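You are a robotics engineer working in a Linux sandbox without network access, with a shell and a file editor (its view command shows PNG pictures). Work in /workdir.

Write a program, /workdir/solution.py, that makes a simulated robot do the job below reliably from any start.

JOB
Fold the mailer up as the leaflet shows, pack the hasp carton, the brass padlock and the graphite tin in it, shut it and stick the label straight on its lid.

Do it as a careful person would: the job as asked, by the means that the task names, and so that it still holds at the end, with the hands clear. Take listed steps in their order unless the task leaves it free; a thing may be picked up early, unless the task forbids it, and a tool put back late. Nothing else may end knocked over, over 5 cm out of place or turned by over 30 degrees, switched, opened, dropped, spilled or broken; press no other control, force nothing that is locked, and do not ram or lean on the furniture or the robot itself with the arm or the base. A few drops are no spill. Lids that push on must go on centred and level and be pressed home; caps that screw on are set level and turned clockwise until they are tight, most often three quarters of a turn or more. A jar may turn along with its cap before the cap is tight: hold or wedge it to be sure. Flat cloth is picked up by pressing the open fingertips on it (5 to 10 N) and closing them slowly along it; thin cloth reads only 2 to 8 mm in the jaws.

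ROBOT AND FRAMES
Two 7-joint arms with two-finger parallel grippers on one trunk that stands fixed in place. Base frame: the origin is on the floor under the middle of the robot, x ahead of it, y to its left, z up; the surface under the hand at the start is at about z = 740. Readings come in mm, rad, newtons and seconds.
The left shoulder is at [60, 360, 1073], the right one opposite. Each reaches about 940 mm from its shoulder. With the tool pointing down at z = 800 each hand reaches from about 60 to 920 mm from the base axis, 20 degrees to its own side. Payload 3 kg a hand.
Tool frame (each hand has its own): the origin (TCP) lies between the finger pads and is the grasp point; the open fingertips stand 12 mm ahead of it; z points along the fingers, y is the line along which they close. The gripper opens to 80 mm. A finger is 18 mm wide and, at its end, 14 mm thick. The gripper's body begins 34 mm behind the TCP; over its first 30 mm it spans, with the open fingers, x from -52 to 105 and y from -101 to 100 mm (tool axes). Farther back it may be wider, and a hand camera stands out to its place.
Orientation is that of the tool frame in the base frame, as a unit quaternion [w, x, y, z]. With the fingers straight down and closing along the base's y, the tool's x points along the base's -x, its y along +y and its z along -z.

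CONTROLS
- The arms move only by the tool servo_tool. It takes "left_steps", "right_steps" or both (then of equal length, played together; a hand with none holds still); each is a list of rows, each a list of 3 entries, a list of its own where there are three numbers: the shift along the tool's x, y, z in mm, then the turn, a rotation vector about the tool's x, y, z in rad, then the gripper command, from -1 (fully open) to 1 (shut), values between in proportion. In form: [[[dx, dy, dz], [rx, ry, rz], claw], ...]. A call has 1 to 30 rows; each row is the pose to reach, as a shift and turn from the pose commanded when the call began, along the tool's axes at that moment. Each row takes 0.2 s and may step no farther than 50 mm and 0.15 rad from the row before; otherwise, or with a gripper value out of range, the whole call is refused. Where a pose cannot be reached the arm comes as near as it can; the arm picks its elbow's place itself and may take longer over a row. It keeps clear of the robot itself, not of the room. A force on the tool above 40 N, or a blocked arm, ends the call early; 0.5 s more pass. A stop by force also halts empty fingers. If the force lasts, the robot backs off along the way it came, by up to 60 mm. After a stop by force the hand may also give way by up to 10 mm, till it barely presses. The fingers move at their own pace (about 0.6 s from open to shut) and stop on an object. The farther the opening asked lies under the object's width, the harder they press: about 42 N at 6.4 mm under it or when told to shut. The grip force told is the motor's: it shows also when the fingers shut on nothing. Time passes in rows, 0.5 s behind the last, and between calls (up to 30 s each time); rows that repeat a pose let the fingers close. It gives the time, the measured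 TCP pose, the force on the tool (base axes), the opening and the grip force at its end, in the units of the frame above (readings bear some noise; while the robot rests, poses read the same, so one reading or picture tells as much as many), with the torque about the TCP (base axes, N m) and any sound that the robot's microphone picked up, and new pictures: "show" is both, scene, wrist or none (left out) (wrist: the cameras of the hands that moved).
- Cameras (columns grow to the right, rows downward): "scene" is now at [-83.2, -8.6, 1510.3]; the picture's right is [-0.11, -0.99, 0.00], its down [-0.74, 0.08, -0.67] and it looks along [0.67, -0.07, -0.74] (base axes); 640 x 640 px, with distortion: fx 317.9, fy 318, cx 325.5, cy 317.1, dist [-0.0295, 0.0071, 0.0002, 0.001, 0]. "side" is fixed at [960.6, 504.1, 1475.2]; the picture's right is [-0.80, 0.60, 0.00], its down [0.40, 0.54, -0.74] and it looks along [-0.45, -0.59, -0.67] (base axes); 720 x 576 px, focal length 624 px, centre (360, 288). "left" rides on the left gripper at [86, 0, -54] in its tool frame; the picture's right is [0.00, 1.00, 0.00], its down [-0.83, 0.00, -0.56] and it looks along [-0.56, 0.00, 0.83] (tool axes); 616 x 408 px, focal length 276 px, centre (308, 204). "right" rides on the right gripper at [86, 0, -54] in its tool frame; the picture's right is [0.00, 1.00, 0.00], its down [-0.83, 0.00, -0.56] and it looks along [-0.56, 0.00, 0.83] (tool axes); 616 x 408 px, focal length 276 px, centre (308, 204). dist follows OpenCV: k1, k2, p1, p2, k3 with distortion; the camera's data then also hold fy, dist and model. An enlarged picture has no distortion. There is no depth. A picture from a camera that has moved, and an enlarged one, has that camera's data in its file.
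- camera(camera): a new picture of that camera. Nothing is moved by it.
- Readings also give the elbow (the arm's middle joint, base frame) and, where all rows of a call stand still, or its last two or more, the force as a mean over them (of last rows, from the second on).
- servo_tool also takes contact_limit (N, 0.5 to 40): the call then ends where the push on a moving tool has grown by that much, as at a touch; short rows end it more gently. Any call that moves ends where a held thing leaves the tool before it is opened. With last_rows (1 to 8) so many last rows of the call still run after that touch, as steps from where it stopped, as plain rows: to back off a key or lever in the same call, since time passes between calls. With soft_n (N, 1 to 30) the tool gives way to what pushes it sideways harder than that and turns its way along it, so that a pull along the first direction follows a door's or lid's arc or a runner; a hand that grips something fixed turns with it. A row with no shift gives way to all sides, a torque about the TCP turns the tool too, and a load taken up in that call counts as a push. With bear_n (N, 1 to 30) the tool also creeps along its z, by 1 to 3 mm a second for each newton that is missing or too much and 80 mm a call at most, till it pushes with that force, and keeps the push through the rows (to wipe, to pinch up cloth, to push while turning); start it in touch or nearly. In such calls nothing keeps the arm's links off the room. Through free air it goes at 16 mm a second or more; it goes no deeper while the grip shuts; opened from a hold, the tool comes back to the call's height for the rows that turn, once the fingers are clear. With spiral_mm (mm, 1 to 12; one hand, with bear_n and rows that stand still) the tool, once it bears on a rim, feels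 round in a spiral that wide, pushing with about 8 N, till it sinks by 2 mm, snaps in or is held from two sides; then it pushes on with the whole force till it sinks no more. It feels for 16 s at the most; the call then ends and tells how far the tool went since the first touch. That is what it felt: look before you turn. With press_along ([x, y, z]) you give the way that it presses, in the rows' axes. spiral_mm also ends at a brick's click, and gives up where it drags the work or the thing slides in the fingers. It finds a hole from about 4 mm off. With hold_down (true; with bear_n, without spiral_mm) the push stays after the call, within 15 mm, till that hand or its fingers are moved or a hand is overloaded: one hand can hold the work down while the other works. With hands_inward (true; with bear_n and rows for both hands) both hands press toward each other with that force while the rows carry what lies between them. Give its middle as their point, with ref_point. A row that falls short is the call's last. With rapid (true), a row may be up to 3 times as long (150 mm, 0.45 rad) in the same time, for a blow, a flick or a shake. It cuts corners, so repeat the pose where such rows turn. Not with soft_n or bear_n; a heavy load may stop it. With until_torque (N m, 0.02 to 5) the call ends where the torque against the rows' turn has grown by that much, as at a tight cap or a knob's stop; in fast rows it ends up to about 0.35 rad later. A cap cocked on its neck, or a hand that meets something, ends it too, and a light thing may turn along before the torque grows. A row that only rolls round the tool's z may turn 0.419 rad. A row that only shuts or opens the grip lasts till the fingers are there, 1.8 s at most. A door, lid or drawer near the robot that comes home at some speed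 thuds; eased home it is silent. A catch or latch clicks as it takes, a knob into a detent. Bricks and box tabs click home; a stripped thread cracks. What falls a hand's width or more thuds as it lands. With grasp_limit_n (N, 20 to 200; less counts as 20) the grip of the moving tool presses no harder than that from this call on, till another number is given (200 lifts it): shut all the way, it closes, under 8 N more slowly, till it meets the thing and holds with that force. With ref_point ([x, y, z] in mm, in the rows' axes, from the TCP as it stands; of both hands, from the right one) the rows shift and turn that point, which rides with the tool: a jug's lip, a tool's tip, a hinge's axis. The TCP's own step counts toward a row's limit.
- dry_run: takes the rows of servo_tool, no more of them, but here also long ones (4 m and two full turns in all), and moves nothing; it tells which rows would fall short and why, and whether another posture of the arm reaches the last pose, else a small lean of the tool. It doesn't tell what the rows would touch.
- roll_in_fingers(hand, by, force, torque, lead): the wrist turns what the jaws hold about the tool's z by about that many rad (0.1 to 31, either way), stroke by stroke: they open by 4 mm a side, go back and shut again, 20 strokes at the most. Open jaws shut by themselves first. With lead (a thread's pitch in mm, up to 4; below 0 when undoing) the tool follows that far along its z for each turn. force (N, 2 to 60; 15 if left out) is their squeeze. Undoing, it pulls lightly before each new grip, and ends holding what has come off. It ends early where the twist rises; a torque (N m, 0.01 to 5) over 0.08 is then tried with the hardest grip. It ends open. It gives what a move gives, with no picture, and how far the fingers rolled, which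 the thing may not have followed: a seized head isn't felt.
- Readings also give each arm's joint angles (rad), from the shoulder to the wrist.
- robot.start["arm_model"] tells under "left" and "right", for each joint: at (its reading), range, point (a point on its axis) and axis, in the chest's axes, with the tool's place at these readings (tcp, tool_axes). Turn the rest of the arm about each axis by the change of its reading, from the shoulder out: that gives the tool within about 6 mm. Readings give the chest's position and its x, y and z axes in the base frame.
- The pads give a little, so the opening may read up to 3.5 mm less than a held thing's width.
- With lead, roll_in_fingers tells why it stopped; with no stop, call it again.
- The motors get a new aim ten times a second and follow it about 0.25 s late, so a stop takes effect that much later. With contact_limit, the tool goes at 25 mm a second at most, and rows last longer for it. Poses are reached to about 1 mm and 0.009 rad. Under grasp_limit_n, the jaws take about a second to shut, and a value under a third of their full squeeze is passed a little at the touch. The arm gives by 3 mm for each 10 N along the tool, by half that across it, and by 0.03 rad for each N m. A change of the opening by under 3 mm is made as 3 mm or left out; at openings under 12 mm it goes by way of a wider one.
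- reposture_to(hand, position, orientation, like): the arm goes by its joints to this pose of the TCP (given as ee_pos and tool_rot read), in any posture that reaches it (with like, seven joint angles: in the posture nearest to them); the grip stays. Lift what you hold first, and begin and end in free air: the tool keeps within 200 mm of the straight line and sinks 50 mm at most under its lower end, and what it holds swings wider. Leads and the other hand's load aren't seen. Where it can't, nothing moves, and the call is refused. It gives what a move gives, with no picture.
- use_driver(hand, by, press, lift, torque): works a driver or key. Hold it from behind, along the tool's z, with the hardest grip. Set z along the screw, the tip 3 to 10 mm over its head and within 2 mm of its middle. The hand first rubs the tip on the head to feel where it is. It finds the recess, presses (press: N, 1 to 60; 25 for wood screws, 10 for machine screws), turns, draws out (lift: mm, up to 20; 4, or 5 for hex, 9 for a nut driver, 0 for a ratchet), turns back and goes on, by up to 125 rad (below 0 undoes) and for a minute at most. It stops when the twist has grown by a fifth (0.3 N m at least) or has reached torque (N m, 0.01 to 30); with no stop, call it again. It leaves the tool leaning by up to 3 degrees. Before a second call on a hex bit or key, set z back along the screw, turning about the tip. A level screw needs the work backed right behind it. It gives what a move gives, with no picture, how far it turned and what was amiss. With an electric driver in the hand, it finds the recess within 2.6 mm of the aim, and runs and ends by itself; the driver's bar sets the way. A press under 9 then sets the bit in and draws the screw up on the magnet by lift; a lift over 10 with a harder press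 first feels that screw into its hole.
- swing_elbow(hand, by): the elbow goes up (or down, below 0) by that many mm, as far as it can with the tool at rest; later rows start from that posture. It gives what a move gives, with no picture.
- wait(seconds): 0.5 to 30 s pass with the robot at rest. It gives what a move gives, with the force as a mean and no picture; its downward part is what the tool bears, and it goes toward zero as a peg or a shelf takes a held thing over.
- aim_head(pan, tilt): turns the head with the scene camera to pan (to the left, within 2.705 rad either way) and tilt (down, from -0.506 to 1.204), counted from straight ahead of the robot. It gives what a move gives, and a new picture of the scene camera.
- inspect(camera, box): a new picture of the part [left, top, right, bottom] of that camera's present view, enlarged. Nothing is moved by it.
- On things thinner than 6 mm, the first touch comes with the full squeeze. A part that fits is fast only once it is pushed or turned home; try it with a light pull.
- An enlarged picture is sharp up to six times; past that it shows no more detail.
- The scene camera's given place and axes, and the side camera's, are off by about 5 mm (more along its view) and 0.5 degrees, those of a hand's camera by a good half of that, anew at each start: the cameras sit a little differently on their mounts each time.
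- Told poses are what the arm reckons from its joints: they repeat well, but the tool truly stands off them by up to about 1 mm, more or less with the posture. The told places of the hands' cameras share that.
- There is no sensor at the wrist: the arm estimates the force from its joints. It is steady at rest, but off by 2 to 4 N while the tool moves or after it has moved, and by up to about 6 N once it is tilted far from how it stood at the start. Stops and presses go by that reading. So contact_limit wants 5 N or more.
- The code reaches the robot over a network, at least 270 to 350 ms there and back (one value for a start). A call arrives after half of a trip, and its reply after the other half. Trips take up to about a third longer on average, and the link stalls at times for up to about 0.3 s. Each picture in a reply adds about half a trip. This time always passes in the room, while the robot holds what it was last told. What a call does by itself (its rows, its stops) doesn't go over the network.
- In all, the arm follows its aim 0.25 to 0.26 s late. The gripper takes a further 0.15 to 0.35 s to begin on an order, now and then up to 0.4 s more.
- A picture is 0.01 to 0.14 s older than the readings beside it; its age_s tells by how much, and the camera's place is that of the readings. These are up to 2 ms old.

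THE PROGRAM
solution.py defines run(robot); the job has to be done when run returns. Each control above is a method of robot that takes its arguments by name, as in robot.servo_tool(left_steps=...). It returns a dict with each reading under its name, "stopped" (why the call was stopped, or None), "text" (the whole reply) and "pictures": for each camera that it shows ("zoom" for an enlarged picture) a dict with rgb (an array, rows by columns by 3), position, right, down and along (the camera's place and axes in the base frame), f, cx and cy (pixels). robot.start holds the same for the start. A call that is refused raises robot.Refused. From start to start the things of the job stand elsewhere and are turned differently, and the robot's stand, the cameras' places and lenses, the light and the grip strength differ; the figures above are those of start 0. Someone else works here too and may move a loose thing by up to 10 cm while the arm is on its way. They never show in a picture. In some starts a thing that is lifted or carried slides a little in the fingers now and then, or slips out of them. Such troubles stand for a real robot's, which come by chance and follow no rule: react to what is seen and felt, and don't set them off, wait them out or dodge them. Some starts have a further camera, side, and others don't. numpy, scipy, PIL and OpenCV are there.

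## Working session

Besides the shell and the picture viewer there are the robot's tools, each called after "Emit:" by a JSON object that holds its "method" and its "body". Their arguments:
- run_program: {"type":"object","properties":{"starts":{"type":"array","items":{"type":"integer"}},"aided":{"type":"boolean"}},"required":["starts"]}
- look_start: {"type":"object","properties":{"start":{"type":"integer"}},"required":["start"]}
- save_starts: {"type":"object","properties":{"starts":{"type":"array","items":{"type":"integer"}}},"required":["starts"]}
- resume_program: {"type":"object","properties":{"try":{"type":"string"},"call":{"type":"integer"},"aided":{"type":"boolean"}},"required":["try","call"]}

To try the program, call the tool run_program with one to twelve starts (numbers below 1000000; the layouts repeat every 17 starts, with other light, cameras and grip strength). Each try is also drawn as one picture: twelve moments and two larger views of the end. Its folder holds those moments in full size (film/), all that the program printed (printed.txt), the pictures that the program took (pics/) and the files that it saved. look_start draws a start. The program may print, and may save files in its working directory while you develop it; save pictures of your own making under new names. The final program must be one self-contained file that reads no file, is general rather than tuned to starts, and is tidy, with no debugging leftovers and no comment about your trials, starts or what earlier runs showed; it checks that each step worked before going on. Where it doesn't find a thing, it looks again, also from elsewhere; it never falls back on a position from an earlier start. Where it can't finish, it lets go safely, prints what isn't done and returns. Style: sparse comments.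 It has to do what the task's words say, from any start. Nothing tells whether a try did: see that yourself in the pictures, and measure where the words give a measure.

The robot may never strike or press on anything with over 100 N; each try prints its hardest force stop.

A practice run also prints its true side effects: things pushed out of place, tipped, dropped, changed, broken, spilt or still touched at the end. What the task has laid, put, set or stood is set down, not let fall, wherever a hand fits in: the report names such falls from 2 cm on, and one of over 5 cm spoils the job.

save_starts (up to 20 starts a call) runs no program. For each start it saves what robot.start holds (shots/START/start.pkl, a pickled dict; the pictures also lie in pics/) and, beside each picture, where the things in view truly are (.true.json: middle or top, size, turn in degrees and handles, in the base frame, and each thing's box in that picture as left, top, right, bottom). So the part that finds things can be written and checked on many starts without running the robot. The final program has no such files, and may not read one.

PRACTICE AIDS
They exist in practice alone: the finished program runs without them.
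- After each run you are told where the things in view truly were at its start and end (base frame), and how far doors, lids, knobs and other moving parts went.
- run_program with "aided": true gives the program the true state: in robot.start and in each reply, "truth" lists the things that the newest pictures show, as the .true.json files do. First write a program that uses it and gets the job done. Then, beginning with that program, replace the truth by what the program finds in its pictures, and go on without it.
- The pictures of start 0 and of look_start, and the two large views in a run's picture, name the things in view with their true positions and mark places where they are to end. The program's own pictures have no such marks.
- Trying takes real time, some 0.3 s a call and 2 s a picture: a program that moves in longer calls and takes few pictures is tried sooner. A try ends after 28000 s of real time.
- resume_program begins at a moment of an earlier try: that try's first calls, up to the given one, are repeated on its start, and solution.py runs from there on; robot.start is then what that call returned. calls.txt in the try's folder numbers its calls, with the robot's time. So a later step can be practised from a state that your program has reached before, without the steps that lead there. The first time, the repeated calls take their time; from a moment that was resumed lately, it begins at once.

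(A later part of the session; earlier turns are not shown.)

```bash
cd /workdir; ls; cat lib0.py
```

```text
__pycache__
lg
lib0.py
model.py
mont
pics
runs
shots
solution.py
stages.py
start0
tmp
import numpy as np, cv2, json, pickle
from scipy.spatial.transform import Rotation as Rot
def qR(q): return Rot.from_quat([q[1],q[2],q[3],q[0]]).as_matrix()
def rv(v): return Rot.from_rotvec(v).as_matrix()
def rx(d): return rv([np.radians(d),0,0])
def ry(d): return rv([0,np.radians(d),0])
def rz(d): return rv([0,0,np.radians(d)])
DOWN=np.array([[-1.,0,0],[0,1,0],[0,0,-1]])
HANDS=('left','right')
np.set_printoptions(precision=1,suppress=True,linewidth=200)
def save(name,p):
    cv2.imwrite(name+'.png',p['rgb'][:,:,::-1])
    pickle.dump(p,open(name+'.pkl','wb'))
def proj(p,P):
    d=np.array(P,float)-p['position']; z=d@p['along']
    return np.stack([p['cx']+p['f']*(d@p['right'])/z,p['cy']+p['f']*(d@p['down'])/z],-1)
class Abort(Exception): pass
class Bot:
    def __init__(s,robot):
        s.r=robot; s.last=robot.start; s.T={}; s.n=0
        s.cmd={h:s.pose(h) for h in HANDS}
        s.gap={h:(80. if s.last[h+'_gripper_width']>78 else 0.) for h in HANDS}
        s.note(s.last)
    def note(s,r):
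        for t in r.get('truth') or []: s.T[t['name']]=t
        if 'left_ee_pos' in r: s.last=r
        return r
    def call(s,name,**kw):
        s.n+=1
        return s.note(getattr(s.r,name)(**kw))
    def pose(s,h): return np.array(s.last[h+'_ee_pos']),qR(s.last[h+'_tool_rot'])
    def force(s,h): return np.array(s.last[h+'_ft_force'])
    def rows(s,h,way,step,turn):
        p0,R0=s.cmd[h]; g=s.gap[h]; out=[]
        for w in way:
            p=p0 if w[0] is None else np.array(w[0],float)
            R=R0 if len(w)<2 or w[1] is None else w[1]
            if len(w)>2 and w[2] is not None: g=w[2]
            d=Rot.from_matrix(R0.T@R).as_rotvec()
            n=int(max(1,np.ceil(np.linalg.norm(p-p0)/step-1e-6),np.ceil(np.linalg.norm(d)/turn)))
            out+=[(p0+(p-p0)*(i+1)/n,R0@rv(d*(i+1)/n),g) for i in range(n)]
            p0,R0=p,R
        return out
    def move(s,left=None,right=None,step=35,turn=0.13,**kw):
        plan={h:s.rows(h,w,step,turn) for h,w in zip(HANDS,(left,right)) if w}
        n=max(len(v) for v in plan.values())
        for v in plan.values(): v+=[v[-1]]*(n-len(v))
        for i in range(0,n,30):
            a={}
            for h,v in plan.items():
                p0,R0=s.cmd[h]
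                a[h+'_steps']=[[(R0.T@(p-p0)).tolist(),Rot.from_matrix(R0.T@R).as_rotvec().tolist(),float(np.clip(1-g/40,-1,1))] for p,R,g in v[i:i+30]]
            r=s.call('servo_tool',**a,**kw)
            for h,v in plan.items():
                p,R,g=v[i:i+30][-1]; s.cmd[h]=(p,R); s.gap[h]=g
                short=[x for k,x in r.items() if k.startswith(h+' hand out of reach')]
                if short: print('  SHORT',h,short[0][:150]); raise Abort
                if short or r['stopped'] or 'bear_n' in kw or 'soft_n' in kw: s.cmd[h]=s.pose(h)
            if r['stopped']:
                print('  stopped:',r['stopped'][:110])
                if 'contact_limit' not in kw: raise Abort
                break
        return r
    def go(s,h,p=None,R=None,g=None,**kw): return s.move(**{h:[(p,R,g)]},**kw)
    def err(s,h):
        p,R=s.pose(h); return p-s.cmd[h][0],np.degrees(Rot.from_matrix(R@s.cmd[h][1].T).as_rotvec())
    def zoom(s,cam,P,half,name):
        if cam not in s.__dict__.setdefault('cams',{}) or cam in HANDS:
            s.cams[cam]=s.r.start['pictures'][cam] if cam in s.r.start.get('pictures',{}) and cam not in HANDS else s.call('camera',camera=cam)['pictures'][cam]
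        p=s.cams[cam]; c=proj(p,P); H,W=p['rgb'].shape[:2]
        k=half*p['f']/((np.array(P)-p['position'])@p['along'])
        box=[int(max(0,c[0]-k*W/H)),int(max(0,c[1]-k)),int(min(W,c[0]+k*W/H)),int(min(H,c[1]+k))]
        z=s.call('inspect',camera=cam,box=box)['pictures']['zoom']; z['pose']={h:s.pose(h) for h in HANDS}; save(name,z); return z
def tool(cam,lean=0,to=0):
    """camera side points to azimuth cam; the hand leans by lean degrees towards azimuth to"""
    a=np.radians(to)
    return rv(np.radians(lean)*np.array([-np.sin(a),np.cos(a),0]))@rz(cam-180)@DOWN
class Frame:
    def __init__(s,c,yaw): s.c=np.array([c[0],c[1],740.]); s.yaw=yaw; s.R=rz(yaw)
    def p(s,q): return s.c+s.R@np.array(q,float)
    def inv(s,p): return s.R.T@(np.array(p,float)-s.c)
    def at(s,q,R,off=(0,0,12),g=None):
        R=s.R@R; return (s.p(q)-R@np.array(off,float),R,g)
def tframe(b):
    m=b.T['mailer']; return Frame(m['centre'],m['yaw']+90)
def short(n): return ''.join(w[0] for w in n.split()[1:]).upper()
def state(b,tag=''):
    T={t['name']:t for t in b.last.get('truth') or []}
    m=T.get('mailer',{})
    print(f"[{b.n}] {tag}",m.get('centre'),m.get('yaw'),m.get('tilt'),' '.join(f"{short(n)}={t['now']:.0f}" for n,t in sorted(T.items()) if 'now' in t),'FL',b.force('left'),'FR',b.force('right'),[l for l in b.last['text'].split('\n') if 'sound' in l or 'heard' in l] or '')
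def dry(b,left=None,right=None):
    a={}
    for h,w in zip(HANDS,(left,right)):
        if w:
            p0,R0=b.cmd[h]
            a[h+'_steps']=[[(R0.T@(p-p0)).tolist(),Rot.from_matrix(R0.T@R).as_rotvec().tolist(),float(np.clip(1-(b.gap[h] if g is None else g)/40,-1,1))] for p,R,g in w]
    return b.call('dry_run',**a)
import sys as _s
def quiet(): _s.stdout=open('log.txt','w',buffering=1)
def ang(b,n): 
    return [t['now'] for t in b.last['truth'] if short(t['name'])==n and 'now' in t][0] if any(short(t['name'])==n and 'now' in t for t in b.last['truth']) else None
def projd(p,P):
    d=np.array(P,float)-p['position']; z=d@p['along']; x=d@p['right']/z; y=d@p['down']/z
    if 'dist' in p:
        k1,k2,p1,p2,k3=p['dist']; r=x*x+y*y; k=1+r*(k1+r*(k2+r*k3))
        x,y=x*k+2*p1*x*y+p2*(r+2*x*x),y*k+p1*(r+2*y*y)+2*p2*x*y
    return np.stack([p['cx']+p['f']*x,p['cy']+p.get('fy',p['f'])*y],-1)
def truths(i):
    import glob
    T={}
    for f in glob.glob(f'/workdir/shots/{i}/pics/*.true.json'):
        for t in json.load(open(f))['things']: T[t['name']]=t
    return T
def wallpt(hinge,out,th,r,thick=1.5):
    """point on the outer face of a panel; hinge point, flat direction out, angle th"""
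    t=np.radians(th); o=np.array(out,float); up=np.array([0,0,1.])
    return np.array(hinge,float)+r*(o*np.cos(t)+up*np.sin(t))+thick*(o*np.sin(t)-up*np.cos(t))

def dev(f):
    def run(robot):
        quiet(); b=Bot(robot)
        try: f(b)
        except Abort: state(b,'ABORT')
    return run
def lidpose(bw,lid):
    t=np.radians(bw); return np.array([56.5+57.9*np.cos(t),0,1.5+57.9*np.sin(t)]),ry(-lid)
def mark(b,tag): print('MARK',tag,b.n)
def axrot(a,t):
    K=np.array([[0,-a[2],a[1]],[a[2],0,-a[0]],[-a[1],a[0],0]]); return np.eye(3)+np.sin(t)*K+(1-np.cos(t))*K@K
class Arm:
    def __init__(s,m,chest):
        s.at=np.array(m['at']); s.lo,s.hi=np.array(m['range']).T; s.pt=np.array(m['point'])+chest
        s.ax=np.array(m['axis']); s.ax/=np.linalg.norm(s.ax,axis=1)[:,None]; s.tcp=np.array(m['tcp'])+chest; s.R=np.array(m['tool_axes']).T
    def fk(s,q):
        R=np.eye(3); t=np.zeros(3); O=[]; A=[]
        for p,a,d in zip(s.pt,s.ax,q-s.at):
            O.append(R@p+t); A.append(R@a); Q=axrot(a,d); t=t+R@(p-Q@p); R=R@Q
        return R@s.tcp+t,R@s.R,np.array(O),np.array(A)
    def ik(s,p,R,q,n=40):
        for i in range(n):
            P,Q,O,A=s.fk(q); e=np.r_[(p-P)/300,Rot.from_matrix(R@Q.T).as_rotvec()]
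            if i>10 and e@e<1e-5: break
            J=np.c_[np.cross(A,P-O)/300,A].T; Ji=J.T@np.linalg.inv(J@J.T+2e-3*np.eye(6))
            x=(2*q-s.lo-s.hi)/(s.hi-s.lo); pull=-0.3*x**5-0.05*q*[0,0,1,0,0,0,0]
            d=Ji@e+(pull-Ji@J@pull)*(i<n-10); q=np.clip(q+d*min(1,0.35/np.abs(d).max()),s.lo,s.hi)
        return q,np.minimum(q-s.lo,s.hi-q).min()-5*np.linalg.norm(e)
    def posture(s,way):
        """the posture for the first pose from which the whole way keeps farthest from the joints' ends"""
        best=[]
        for roll in(-2.8,-1.0,1.0):
            q0,m=s.ik(*way[0][:2],np.array([0,0.3,0,2.0,0,0.9,roll]),60); q=q0; ms=[m]
            for w in way[1:]: q,m=s.ik(*w[:2],q); ms.append(m)
            best.append((min(min(ms),0.5)-0.12*abs(q0[4]),min(ms),q0))
        return max(best,key=lambda x:x[0])[1:]
_S=pickle.load(open('/workdir/shots/0/start.pkl','rb'))
ARM={h:Arm(_S['arm_model'][h],np.array(_S['chest position'])) for h in HANDS}
def swing(b,h,way,quiet=False):
    m,q=ARM[h].posture(way); p,R=way[0][:2]; x,y,z,w=Rot.from_matrix(R).as_quat(); t=b.last['t']
    try: r=b.call('reposture_to',hand=h,position=p.tolist(),orientation=[w,x,y,z],like=q.tolist())
    except b.r.Refused as e: print('REFUSED',h,e); raise Abort
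    b.cmd[h]=b.pose(h)
    print(f'  swing {h} margin {m:.2f} like',np.round(q,2).tolist(),'got',r[h+'_joint angles'],'off',b.pose(h)[0]-p,f"{r['t']-t:.1f}s",r['stopped'] or '')
def sync(b,**g):
    for h in HANDS: b.gap[h]=g.get(h,b.last[h+'_gripper_width'] if b.last[h+'_grip_force']<5 else 0)
```

```bash
cd /workdir; cat stages.py; cat solution.py; cat model.py; cat lg mont
```

```text
from lib0 import *
def align(b,edge,dy=0):
    F=tframe(b); G=Frame([edge+78,F.c[1]+dy],0)
    RL=tool(90); RR=tool(-90)
    b.move(left=[F.at([80,180,150],RL,g=0),F.at([80,180,10],RL),F.at([80,180,0.3],RL)],right=[F.at([80,-180,150],RR,g=0),F.at([80,-180,10],RR),F.at([80,-180,0.3],RR)]); state(b,'down')
    Ms=[Frame(F.c+(G.c-F.c)*k/8,F.yaw+(G.yaw-F.yaw)*k/8) for k in range(9)]
    b.move(left=[M.at([66,180,0.3],RL) for M in Ms],right=[M.at([66,-180,0.3],RR) for M in Ms],step=12); state(b,'pushed')
    b.move(left=[G.at([72,180,0.3],RL),G.at([72,180,60],RL),G.at([20,220,180],RL,g=80)],right=[G.at([72,-180,0.3],RR),G.at([72,-180,60],RR),G.at([20,-120,180],RR,g=80)])
    state(b)
def frontwall(b):
    F=tframe(b); RH=tool(180,40,0); KH=(-7,0,11); RL=tool(0,35,180); K=(8.7,46.6,12); V=32
    H=[-56.5,V,1.5]; O=[-1,0,0]; arc=lambda ts,r=48:[F.at(wallpt(H,O,t,r),RL,K) for t in ts]
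    hold=[F.at([25,-10,120],RH,KH),F.at([25,-10,7],RH,KH)]
    under=[F.at([-110,V+110,140],RL,K),F.at([-132,V,30],RL,K),F.at([-128,V,-14],RL,K),F.at([-108,V,-14],RL,K)]
    swing(b,'right',hold); swing(b,'left',under+arc([90,140]))
    b.move(right=hold); b.move(right=[F.at([25,-10,-4],RH,KH)],step=3); state(b,'hold')
    b.move(left=under); state(b,'under')
    b.move(left=[F.at([u,V,z],RL,K) for u,z in((-105,-9),(-103,-3),(-100,5),(-96,14),(-92,24))]+arc([45,55]),step=8); state(b,'up')
    for ts in([65,75,85],[95,105,115],[125,135],[143]):
        b.move(left=arc(ts),step=8); state(b,f'th{ts[-1]}')
    b.call('wait',seconds=6); state(b)
    b.move(left=arc([125,110,95,80,65,55])+[F.at([-100,V+30,80],RL,K),F.at([-60,V+160,160],RL,K)]); state(b,'rel')
    b.move(right=[F.at([25,-10,15],RH,KH),F.at([25,-40,150],RH,KH)]); state(b,'free')
def backwall(b):
    F=tframe(b); RV=tool(180,6,0); S=68; V=-30
    def wall(tilt,lift,g):
        """right hand on the front wall, the base tilted about the front hinge"""
        M=ry(-8-tilt); return F.at([-56.5,V,1.5+lift]+M@[0,0,46],M@tool(-90),(0,0,0),g)
    def sc(q,roll,lean): return F.at(q,ry(-roll)@tool(0,lean,90),(0,-40,0),80)
    def wing(bw,lid,roll=None,lean=90,g=80):
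        o,M=lidpose(bw,lid); return F.at(o+M@[S,112,-1.5],ry(-(roll or lid))@tool(0,lean,90),(0,-g/2,0),g)
    def link(bw,lid,dz=0):
        p,R,_=wing(bw,lid,g=3); return p+[0,0,dz],R,0
    swing(b,'right',[wall(0,120,60),wall(0,0,60),wall(14,2,0)])
    scoop=[sc([150,190,170],45,50),sc([174,175,75],45,50),sc([174,160,50],45,50)]
    swing(b,'left',scoop+[wing(40,60),link(90,70),link(138,90)])
    b.move(right=[wall(0,40,60),wall(0,0,60)],left=scoop); b.move(right=[wall(0,0,0)]); state(b,'pinched')
    b.move(right=[wall(15,2,0)],turn=0.06); state(b,'tilted')
    b.move(left=[sc([174,114,44],45,50),sc([174,114,56],45,50)],step=10); state(b,'under')
    b.move(right=[wall(15,0,0),wall(15,0,50),wall(15,0,50),wall(15,0,50),wall(5,70,50),F.at([-30,-30,130],tool(-135),g=60),F.at([-20,-10,110],RV),F.at([-20,-10,35],RV)]); state(b,'let go')
    b.move(right=[F.at([-20,-10,5],RV),F.at([-20,-10,-2],RV)],left=[sc([171,114,57],45,50),sc([168,114,58],45,50)],step=6); state(b,'hold')
    F=tframe(b)
    b.move(left=[wing(32,45,52,70),wing(43,55)],step=10,turn=0.08); state(b,'scoop')
    F=tframe(b)
    b.move(left=[wing(43,55,g=g) for g in (70,60,50,40,30,20,10,3)]+[link(43,55)]); b.move(left=[link(43,55)]); state(b,'pinch'); print(b.last['left_gripper_width'],b.last['left_grip_force'])
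    for bw,lid in((60,62),(80,66),(100,70)):
        b.move(left=[link(bw-10,lid-2,-1),link(bw,lid,-2)],step=8,turn=0.08); state(b,f'link{bw}'); print(b.err('left'))
    b.move(right=[F.at([-20,-10,20],RV),F.at([-30,-30,110],RV),F.at([-80,-260,200],RV)]); state(b,'left alone')
    for bw,lid in((115,78),(128,85),(138,90),(142,92)):
        b.move(left=[link(bw,lid,-2)],step=6,turn=0.08); state(b,f'link{bw}'); print(b.err('left'))
    b.zoom('side',F.p([0,0,30]),200,'s2')
    b.call('wait',seconds=5); state(b)
    b.move(left=[link(125,82),link(110,73),link(95,64),link(82,56)],step=10,turn=0.08); state(b,'back')
    p,R,_=link(82,56); b.move(left=[(p,R,60)]*3+[(p+F.R@[0,60,0],R,60),(p+F.R@[0,90,80],R,60)]); state(b,'free')
    b.zoom('side',F.p([0,0,30]),200,'s3')
import sys; sys.path.insert(0,'/workdir')
from stages import *
@dev
def run(b):
    align(b,419); mark(b,'aligned'); frontwall(b); mark(b,'front'); backwall(b); mark(b,'back')
import numpy as np, cv2, pickle
from lib0 import *
def sym(p): return np.array(list(p)+[(a,-b) for a,b in p[::-1]],float)
EAR=np.array([(0,3.3),(48,3.8),(52,8),(52,41.3),(27.5,55),(0,56.3)])
WING=np.array([(0,2.3),(7.5,3.6),(16,7.2),(24.5,14),(32.7,24),(41,35),(49,48),(49,85),(0,101.5)])
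TUCK=sym([(0,77.5),(32,77.5),(42,73.5),(49,64.5),(51,54)])
FLAT=dict(FW=0,BW=0,L=0,TF=0,**{s+n:0 for s in 'LR' for n in('FE','BE','OW','WT','IW','LW')})
def panels(A):
    """name -> origin, axes (out, along, inner normal as columns), outline"""
    A={**FLAT,**A}; P={}; X,Y,Z=np.eye(3)
    def add(n,o,out,al,nr,poly):
        t=np.radians(A[n]); a=out*np.cos(t)+nr*np.sin(t); c=nr*np.cos(t)-out*np.sin(t)
        P[n]=(o,np.c_[a,al,c],np.array(poly,float)); return o,a,al,c
    O=np.array([0,0,1.5]); P['B']=(O,np.eye(3),sym([(-56.5,93.3),(56.5,93.3)]))
    f=add('FW',O-56.5*X,-X,Y,Z,sym([(0,90),(58.3,90),(58.3,11),(52,9),(47.5,2)]))
    k=add('BW',O+56.5*X,X,Y,Z,sym([(0,90),(57.9,90)]))
    l=add('L',k[0]+57.9*k[1],k[1],Y,k[3],sym([(0,82),(109.4,82)]))
    add('TF',l[0]+109.4*l[1],l[1],Y,l[3],TUCK)
    for S,s in(('L',1),('R',-1)):
        add(S+'FE',f[0]+90*s*Y,s*Y,f[1],f[3],EAR); add(S+'BE',k[0]+90*s*Y,s*Y,k[1],k[3],EAR)
        add(S+'LW',l[0]+82*s*Y,s*Y,l[1],l[3],WING)
        w=add(S+'OW',O+93.3*s*Y,s*Y,X,Z,sym([(0,56.8),(7,58.2),(57.9,58.2)]))
        w=add(S+'WT',w[0]+57.9*w[1],w[1],X,w[3],sym([(0,54),(7,54)]))
        add(S+'IW',w[0]+7*w[1],w[1],X,w[3],sym([(0,54),(56.6,51)]))
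    return P
_c={}
def pts(poly):
    k=poly.tobytes()
    if k not in _c:
        o=[a+(b-a)*t for a,b in zip(poly,np.roll(poly,-1,0)) for t in np.arange(0,1,2/max(2,np.linalg.norm(b-a)))]
        lo,hi=poly.min(0),poly.max(0); c=poly.astype(np.float32)
        o+=[(x,y) for x in np.arange(lo[0],hi[0],3) for y in np.arange(lo[1],hi[1],3) if cv2.pointPolygonTest(c,(float(x),float(y)),False)>0]
        _c[k]=np.array(o)
    return _c[k]
def hand(g):
    h=g/2; B={}
    for n,s in(('+',1),('-',-1)):
        y=lambda a,b:sorted((s*(h+a),s*(h+b)))
        B['tip'+n]=[(-8.7,8.7),y(0,13.3),(-5.5,12)]
        B['strut'+n]=[(-9,9),y(4,19),(-14,-5.5)]; B['strut2'+n]=[(-10.5,10.5),y(6,25),(-34,-14)]
    B['body']=[(-21,21),(-101,101),(-70,-34)]; B['body2']=[(-31,31),(-98,98),(-100,-70)]
    B['dark']=[(-52,-20),(-22,22),(-81,-44)]; B['cam']=[(77,111),(-13,13),(-80,-49)]; B['stalk']=[(30,80),(-6,6),(-105,-62)]
    B['link7']=[(-44,44),(-44,44),(-190,-107)]
    return {n:np.array(v,float) for n,v in B.items()}
def sdf(box,q):
    d=np.abs(q-box.mean(1))-(box[:,1]-box[:,0])/2
    return np.linalg.norm(np.maximum(d,0),axis=-1)+np.minimum(d.max(-1),0)
def boxpts(b):
    g=np.stack(np.meshgrid(*[np.linspace(a,c,int((c-a)/6)+2) for a,c in b]),-1).reshape(-1,3); return g[sdf(b,g)>-1e-6]
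def check(A,hands,lim=6,edge=-1e9):
    """hands: list of (p,R,gap) in the mailer frame; returns pairs nearer than lim"""
    out=[]; P=panels(A); W={n:o+pts(poly)@M[:,:2].T for n,(o,M,poly) in P.items()}
    for i,(p,R,g) in enumerate(hands):
        H=hand(g)
        for n,w in W.items():
            q=(w-p)@R
            for m,b in H.items():
                d=sdf(b,q).min()-1.5
                if d<lim: out.append((d,f'h{i}.{m}-{n}'))
        for m,b in H.items():
            w=boxpts(b)@R.T+p; k=w[:,0]>edge-3
            if k.any() and w[k,2].min()<lim: out.append((w[k,2].min(),f'h{i}.{m}-table'))
    if len(hands)==2:
        (p,R,g),(p2,R2,g2)=hands
        out.append(min((sdf(b2,(boxpts(b)@R.T+p-p2)@R2).min(),f'HH {m}-{m2}') for m,b in hand(g).items() for m2,b2 in hand(g2).items()))
    return ' '.join(f'{n}:{d:.0f}' for d,n in sorted(out))
def draw(A,hands,views=((180,5),(90,5),(215,35),(180,89)),S=420,sc=0.85):
    faces=[]
    for n,(o,M,poly) in panels(A).items(): faces.append((o+poly@M[:,:2].T,(110,160,205)))
    for i,(p,R,g) in enumerate(hands):
        for m,b in hand(g).items():
            for ax in range(3):
                for e in(0,1):
                    q=np.zeros((4,3)); q[:,ax]=b[ax,e]; q[:,(ax+1)%3]=b[(ax+1)%3,[0,1,1,0]]; q[:,(ax+2)%3]=b[(ax+2)%3,[0,0,1,1]]
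                    faces.append((q@R.T+p,((220,170,150),(150,210,160))[i]))
    ims=[]
    for az,el in views:
        a,e=np.radians([az,el]); d=np.array([np.cos(a)*np.cos(e),np.sin(a)*np.cos(e),np.sin(e)]); r=np.array([-np.sin(a),np.cos(a),0]); u=np.cross(d,r)
        im=np.full((S,S,3),255,np.uint8)
        for q,c in sorted(faces,key=lambda f:(f[0]@d).mean()):
            w=q-[0,0,70]; px=np.int32(np.c_[S/2+sc*w@r,S/2-sc*w@u]); ov=im.copy(); cv2.fillPoly(ov,[px],c); im=cv2.addWeighted(ov,.6,im,.4,0); cv2.polylines(im,[px],True,(40,40,40),1,cv2.LINE_AA)
        ims.append(im)
    return np.hstack(ims)
def at(q,R,off=(0,0,12),g=0): return (np.array(q,float)-R@np.array(off,float),R,g)
ST=pickle.load(open('/workdir/shots/0/start.pkl','rb')); AM=ST['arm_model']; CH=np.array(ST['chest position'])
def fk(h,q):
    m=AM[h]; R=np.eye(3); t=np.zeros(3); J=[]
    for p,a,d in zip(np.array(m['point']),np.array(m['axis']),np.array(q)-m['at']):
        J.append((R@p+t+CH,R@a)); Q=rv(a/np.linalg.norm(a)*d); t=t+R@(p-Q@p); R=R@Q
    return R@m['tcp']+t+CH,R@np.array(m['tool_axes']).T,J
def ik(h,p,R,q=None,n=150):
    m=AM[h]; lo,hi=np.array(m['range']).T; q=np.array(m['at'] if q is None else q,float)
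    for i in range(n):
        P,Q,J=fk(h,q); e=np.r_[(p-P)/300,Rot.from_matrix(R@Q.T).as_rotvec()]
        if np.linalg.norm(e)<1e-3 and i>15: break
        Jm=np.array([np.r_[np.cross(a,P-o)/300,a] for o,a in J]).T; Ji=Jm.T@np.linalg.inv(Jm@Jm.T+2e-3*np.eye(6))
        x=(q-(lo+hi)/2)/((hi-lo)/2); d=Ji@e+(np.eye(7)-Ji@Jm)@(-0.3*x**5)*(i<n-30)
        q=np.clip(q+d*min(1,0.25/np.abs(d).max()),lo,hi)
    return q,np.linalg.norm(e)*300,np.minimum(q-lo,hi-q)
#!/bin/bash
d=$(ls -d runs/* | tail -1); [ -n "$1" ] && d=$(ls -d runs/$1* | tail -1)
cat $d/log.txt | sed -E 's/ [A-Z]+=-?0\b//g; s/array//g; s/\.0\b//g; s/  +/ /g' | cut -c1-230
#!/usr/bin/env python3
import sys,glob,cv2,numpy as np,re
# mont cols width pattern... (patterns relative to newest run unless they contain /)
d=sorted(glob.glob('runs/*'))[-1]
cols=int(sys.argv[1]); W=int(sys.argv[2]); fs=[]
key=lambda f:[int(t) if t.isdigit() else t for t in re.split(r'(\d+)',f)]
for p in sys.argv[3:]: fs+=sorted(glob.glob(p if p.startswith(('runs','tmp','shots')) else d+'/'+p),key=key)
ims=[]
for f in fs:
    im=cv2.imread(f); im=cv2.resize(im,(W,int(im.shape[0]*W/im.shape[1])),interpolation=cv2.INTER_AREA)
    cv2.putText(im,(f.split('/')[1][4:]+' ' if f.startswith('runs') and not f.startswith(d) else '')+f.split('/')[-1][:-4],(4,16),0,0.5,(0,0,255),1); ims.append(im)
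rows=[]
for i in range(0,len(ims),cols):
    r=ims[i:i+cols]; H=max(x.shape[0] for x in r)
    r=[np.pad(x,((0,H-x.shape[0]),(0,0),(0,0))) for x in r]+[np.zeros((H,W,3),'u1')]*(cols-len(r))
    rows.append(np.hstack(r))
cv2.imwrite('tmp/a.png',np.vstack(rows))
```

```bash
cd /workdir; ls runs; ./lg 024; cat runs/022_start16/*.py 2>/dev/null | head -60; ls runs/022_start16
```

```text
002_start0
003_start0
003_start1
003_start2
003_start3
003_start4
003_start5
004_start3
005_start0
006_start3
007_start3
008_start3
009_start3
010_start3
011_start3
012_start3
013_start3
014_start3
015_start16
016_start16
017_start16
018_start16
019_start16
020_start16
021_start16
022_start16
023_start16
024_start16
[1] down [541, -78, 741] -81 0 FL [ 0.5 -0.3 0. ] FR [-2.6 0.5 1.9] 
[2] pushed [497, -77, 742] -90 0 FL [1.4 0. 0. ] FR [-1.1 -0.1 -0.6] 
[3] [497, -77, 742] -90 0 FL [ 0. -0.6 -1.5] FR [ 0.3 -0.3 -0.2] 
MARK aligned 3
 swing right margin 0.90 like [0.22, 0.62, 0.25, 1.71, 0.15, 1.46, 0.4] got [0.229, 0.625, 0.237, 1.712, 0.157, 1.459, 0.4] off [-0.4 0. -0.7] 3.2s 
 swing left margin 0.28 like [-0.49, -0.18, 1.14, 2.75, -1.68, 0.21, -0.83] got [-0.44, -0.164, 1.086, 2.754, -1.679, 0.225, -0.838] off [ 0. -0.1 -0.1] 3.3s 
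[7] hold [497, -77, 741] -90 0 FL [ 0.6 1.5 -0.2] FR [-7.4 -5.5 23. ] 
[8] under [497, -77, 741] -90 0 FL [ 0.6 0.9 -0.3] FR [-7.2 -4.9 23.4] 
 stopped: stopped in row 3 (right hand): the force on the tool passed its limit at 40 N (the readings are from after the
[9] ABORT [499, -77, 742] -90 0 FW=1 FL [-1.8 2.1 0.1] FR [ 0.1 -0.4 1. ] 
import sys; sys.path.insert(0,'/workdir')
from stages import *
@dev
def run(b):
    align(b,419); mark(b,'aligned'); backwall(b); mark(b,'back')
calls.txt
film
film.png
log.txt
pics
printed.txt
s0.pkl
s0.png
s1.pkl
s1.png
s2.pkl
s2.png
s3.pkl
s3.png
solution.py
```

View /workdir/start0/pics/000_scene.png

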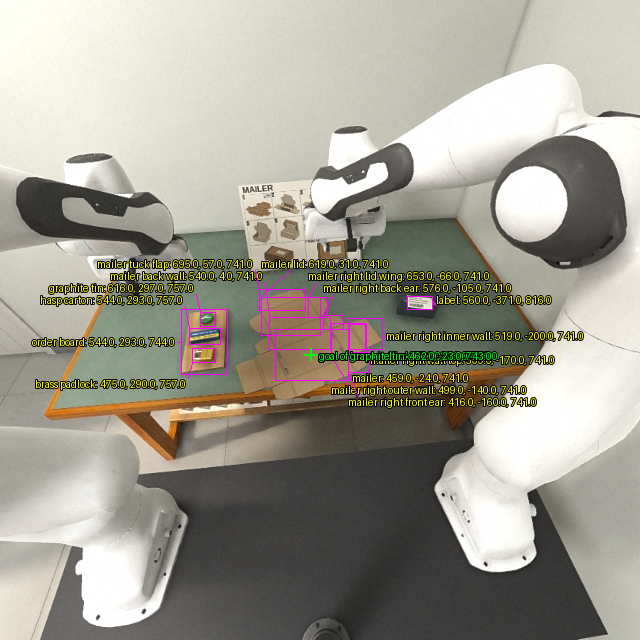

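```bash
cd /workdir; sed -i 's/b.move(right=\[F.at(\[25,-10,-4\],RH,KH)\],step=3)/b.move(right=[F.at([25,-10,-1],RH,KH)],step=3)/' stages.py; grep -n "25,-10,-1" stages.py; cat runs/020_start16/solution.py | head -50; ./lg 020
```

```text
16:    b.move(right=hold); b.move(right=[F.at([25,-10,-1],RH,KH)],step=3); state(b,'hold')
import sys; sys.path.insert(0,'/workdir')
from lib0 import *
@dev
def run(b):
    b.gap['right']=30
    F=tframe(b); state(b)
    RR=tool(180,40,0); RL=tool(0,35,180); KR=(-7,0,11); K=(8.7,0,12); V=40
    H=[-56.5,V,1.5]; O=[-1,0,0]
    def rel(th):
        b.move(left=[F.at(wallpt(H,O,t,42,3),RL,K) for t in range(th,59,-10)],step=20); state(b,'  rel')
    def push(th,r=42,t0=60):
        b.move(left=[F.at(wallpt(H,O,t,r),RL,K) for t in list(range(t0,th,10))+[th]],step=20); state(b,f'th{th}'); print(b.err('left'))
    p0=b.cmd['right'][0].copy()
    b.go('right',p0+[0,0,25]); b.cmd['right']=b.pose('right')
    b.move(right=[F.at([25,-30,20],RR,KR,g=60),F.at([25,-30,7],RR,KR)])
    b.move(right=[F.at([25,-30,-1],RR,KR)],step=3); state(b,'press'); print(b.err('right'))
    push(140,t0=30); rel(140)
    for s in (0,0,5,10,20,30,60,120):
        F=tframe(b); push(140)
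        while s>0: b.call('wait',seconds=min(s,30)); s-=30; state(b,'hold')
        rel(140)
    for i in range(3): b.call('wait',seconds=20); state(b)
[0] [500, -76, 741] -94 0 FW=35 FL [ 1. -0.6 -1. ] FR [ 2. 0.6 13.8] 
[3] press [499, -77, 741] -94 0 FW=35 FL [0.2 1.3 0.7] FR [-5.4 -4.2 17.2] 
(([1. , 0.3, 6.1]), ([ 0. , 0.1, -0. ]))
[4] th140 [505, -75, 741] -97 0 FW=132 FL [-3.2 -0.8 3.1] FR [ 0.8 -1.7 14.1] 
(([ 0.2, -0.9, 1.9]), ([-0.5, 0.1, -0. ]))
[5] rel [505, -75, 741] -97 0 FW=67 FL [-0.6 0.9 1.2] FR [ 0.9 -1.8 13.1] 
[6] th140 [505, -75, 741] -97 0 FW=137 LFE=-4 RFE=-4 FL [-7.2 5.1 4.7] FR [ 1.2 -1.6 13.3] 
(([-1.5, 0.8, 1.3]), ([-0.3, 0.3, -0.1]))
[7] rel [505, -75, 741] -97 0 FW=73 LFE=-1 RFE=-1 FL [ 1.5 1.2 -0.3] FR [ 0.7 -1.7 13.9] 
[8] th140 [505, -75, 741] -97 0 FW=138 LFE=-5 RFE=-5 FL [-5.6 2.5 7.2] FR [ 0.9 -1.6 13.5] 
(([-1.2, 0.4, 1.5]), ([-0.3, 0.1, -0.1]))
[9] rel [505, -75, 741] -97 0 FW=76 LFE=-1 RFE=-1 FL [-0.2 1.4 -1. ] FR [ 0.6 -1.6 14. ] 
[10] th140 [505, -75, 741] -97 0 FW=138 LFE=-5 RFE=-5 FL [-7. 2.7 6.2] FR [ 1.4 -1.5 12.9] 
(([-1.1, 0. , 1.4]), ([-0.4, 0.1, -0.2]))
[11] hold [505, -75, 741] -97 0 FW=138 LFE=-7 RFE=-7 FL [-6.2 2.4 5.5] FR [ 1.3 -1.8 13.2] 
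[12] rel [505, -75, 741] -97 0 FW=82 LFE=-1 RFE=-1 FL [0.2 0.5 1.2] FR [ 0.9 -1.6 13.5] 
[13] th140 [505, -75, 741] -97 0 FW=137 LFE=-4 RFE=-4 FL [-7.1 2.3 5.1] FR [ 1.3 -1.5 13. ] 
(([-1.9, 0.3, 0.9]), ([-0.4, 0.3, -0.2]))
[14] hold [506, -75, 741] -97 0 FW=138 LFE=-7 RFE=-7 FL [-6.2 1.7 4.2] FR [ 1.2 -1.4 13.1] 
[15] rel [506, -75, 741] -97 0 FW=82 LFE=-1 RFE=-1 FL [-0.4 0.5 -1.9] FR [ 1. -1.8 13.6] 
[16] th140 [506, -75, 741] -97 0 FW=138 LFE=-5 RFE=-5 FL [-6.9 2. 3.7] FR [ 1.5 -1.5 12.7] 
(([-1.8, 0. , 1.4]), ([-0.4, 0.3, -0.2]))
[17] hold [506, -75, 741] -97 0 FW=139 LFE=-8 RFE=-8 FL [-5.7 1.4 3.2] FR [ 1.6 -1.7 13.1] 
[18] rel [506, -75, 741] -97 0 FW=83 LFE=-1 RFE=-1 FL [ 0.4 0.8 -0.9] FR [ 1.4 -1.5 13.5] 
[19] th140 [506, -75, 741] -97 0 FW=138 LFE=-5 RFE=-5 FL [-5.8 1.7 5.5] FR [ 1.5 -1.7 12.9] 
(([-1.2, 0.1, 1.6]), ([-0.3, 0.1, -0.3]))
[20] hold [506, -75, 741] -98 0 FW=139 LFE=-8 RFE=-8 FL [-5. 1.2 4.8] FR [ 1.9 -1.8 12.9] 
[21] rel [506, -75, 741] -98 0 FW=83 LFE=-1 RFE=-1 FL [-0.9 1.1 0.8] FR [ 1.6 -1.8 13.3] 
[22] th140 [506, -75, 741] -98 0 FW=138 LFE=-6 RFE=-6 FL [-8.4 4. 3.9] FR [ 1.8 -1.9 13.1] 
(([-1.9, 0.8, 0.9]), ([-0.2, 0.3, -0. ]))
[23] hold [506, -75, 741] -98 0 FW=139 LFE=-9 RFE=-9 FL [-6.9 3.1 3.1] FR [ 2.3 -2.1 12.9] 
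[24] hold [506, -75, 741] -98 0 FW=139 LFE=-9 RFE=-9 FL [-6.5 2.8 3.1] FR [ 2.2 -2.3 12.9] 
[25] rel [506, -75, 741] -98 0 FW=83 LFE=-1 RFE=-1 FL [ 0.9 0.5 -0.3] FR [ 2.1 -2.1 12.7] 
[26] th140 [506, -75, 741] -98 0 FW=138 LFE=-6 RFE=-6 FL [-5.5 4.9 6.7] FR [ 2.3 -2.3 12.8] 
(([-1.3, 0.5, 1.1]), ([-0.2, 0.1, -0.1]))
[27] hold [506, -75, 741] -98 0 FW=139 LFE=-9 RFE=-9 FL [-4.2 4.2 6.1] FR [ 2.3 -2.4 12.8] 
[28] hold [506, -75, 741] -98 0 FW=139 LFE=-9 RFE=-9 FL [-4.1 4.1 5.9] FR [ 2.5 -2.6 12.8] 
[29] hold [506, -75, 741] -98 0 FW=139 LFE=-9 RFE=-9 FL [-4. 3.8 6. ] FR [ 2.5 -2.5 12.7] 
[30] hold [506, -75, 741] -98 0 FW=139 LFE=-9 RFE=-9 FL [-3.8 3.6 6.1] FR [ 2.6 -2.6 12.8] 
[31] rel [506, -75, 741] -98 0 FW=83 LFE=-1 RFE=-1 FL [-0.2 1. 0.5] FR [ 2.3 -2.5 12.9] 
[32] [506, -75, 741] -98 0 FW=83 LFE=-1 RFE=-1 FL [-0.1 1.2 0.4] FR [ 2.1 -2.7 13.2] 
[33] [506, -75, 741] -98 0 FW=83 LFE=-1 RFE=-1 FL [-0.1 1.2 0.4] FR [ 1.8 -2.4 13.2] 
[34] [506, -75, 741] -98 0 FW=83 LFE=-1 RFE=-1 FL [-0.2 1.1 0.4] FR [ 1.8 -2.6 13.4] 
```

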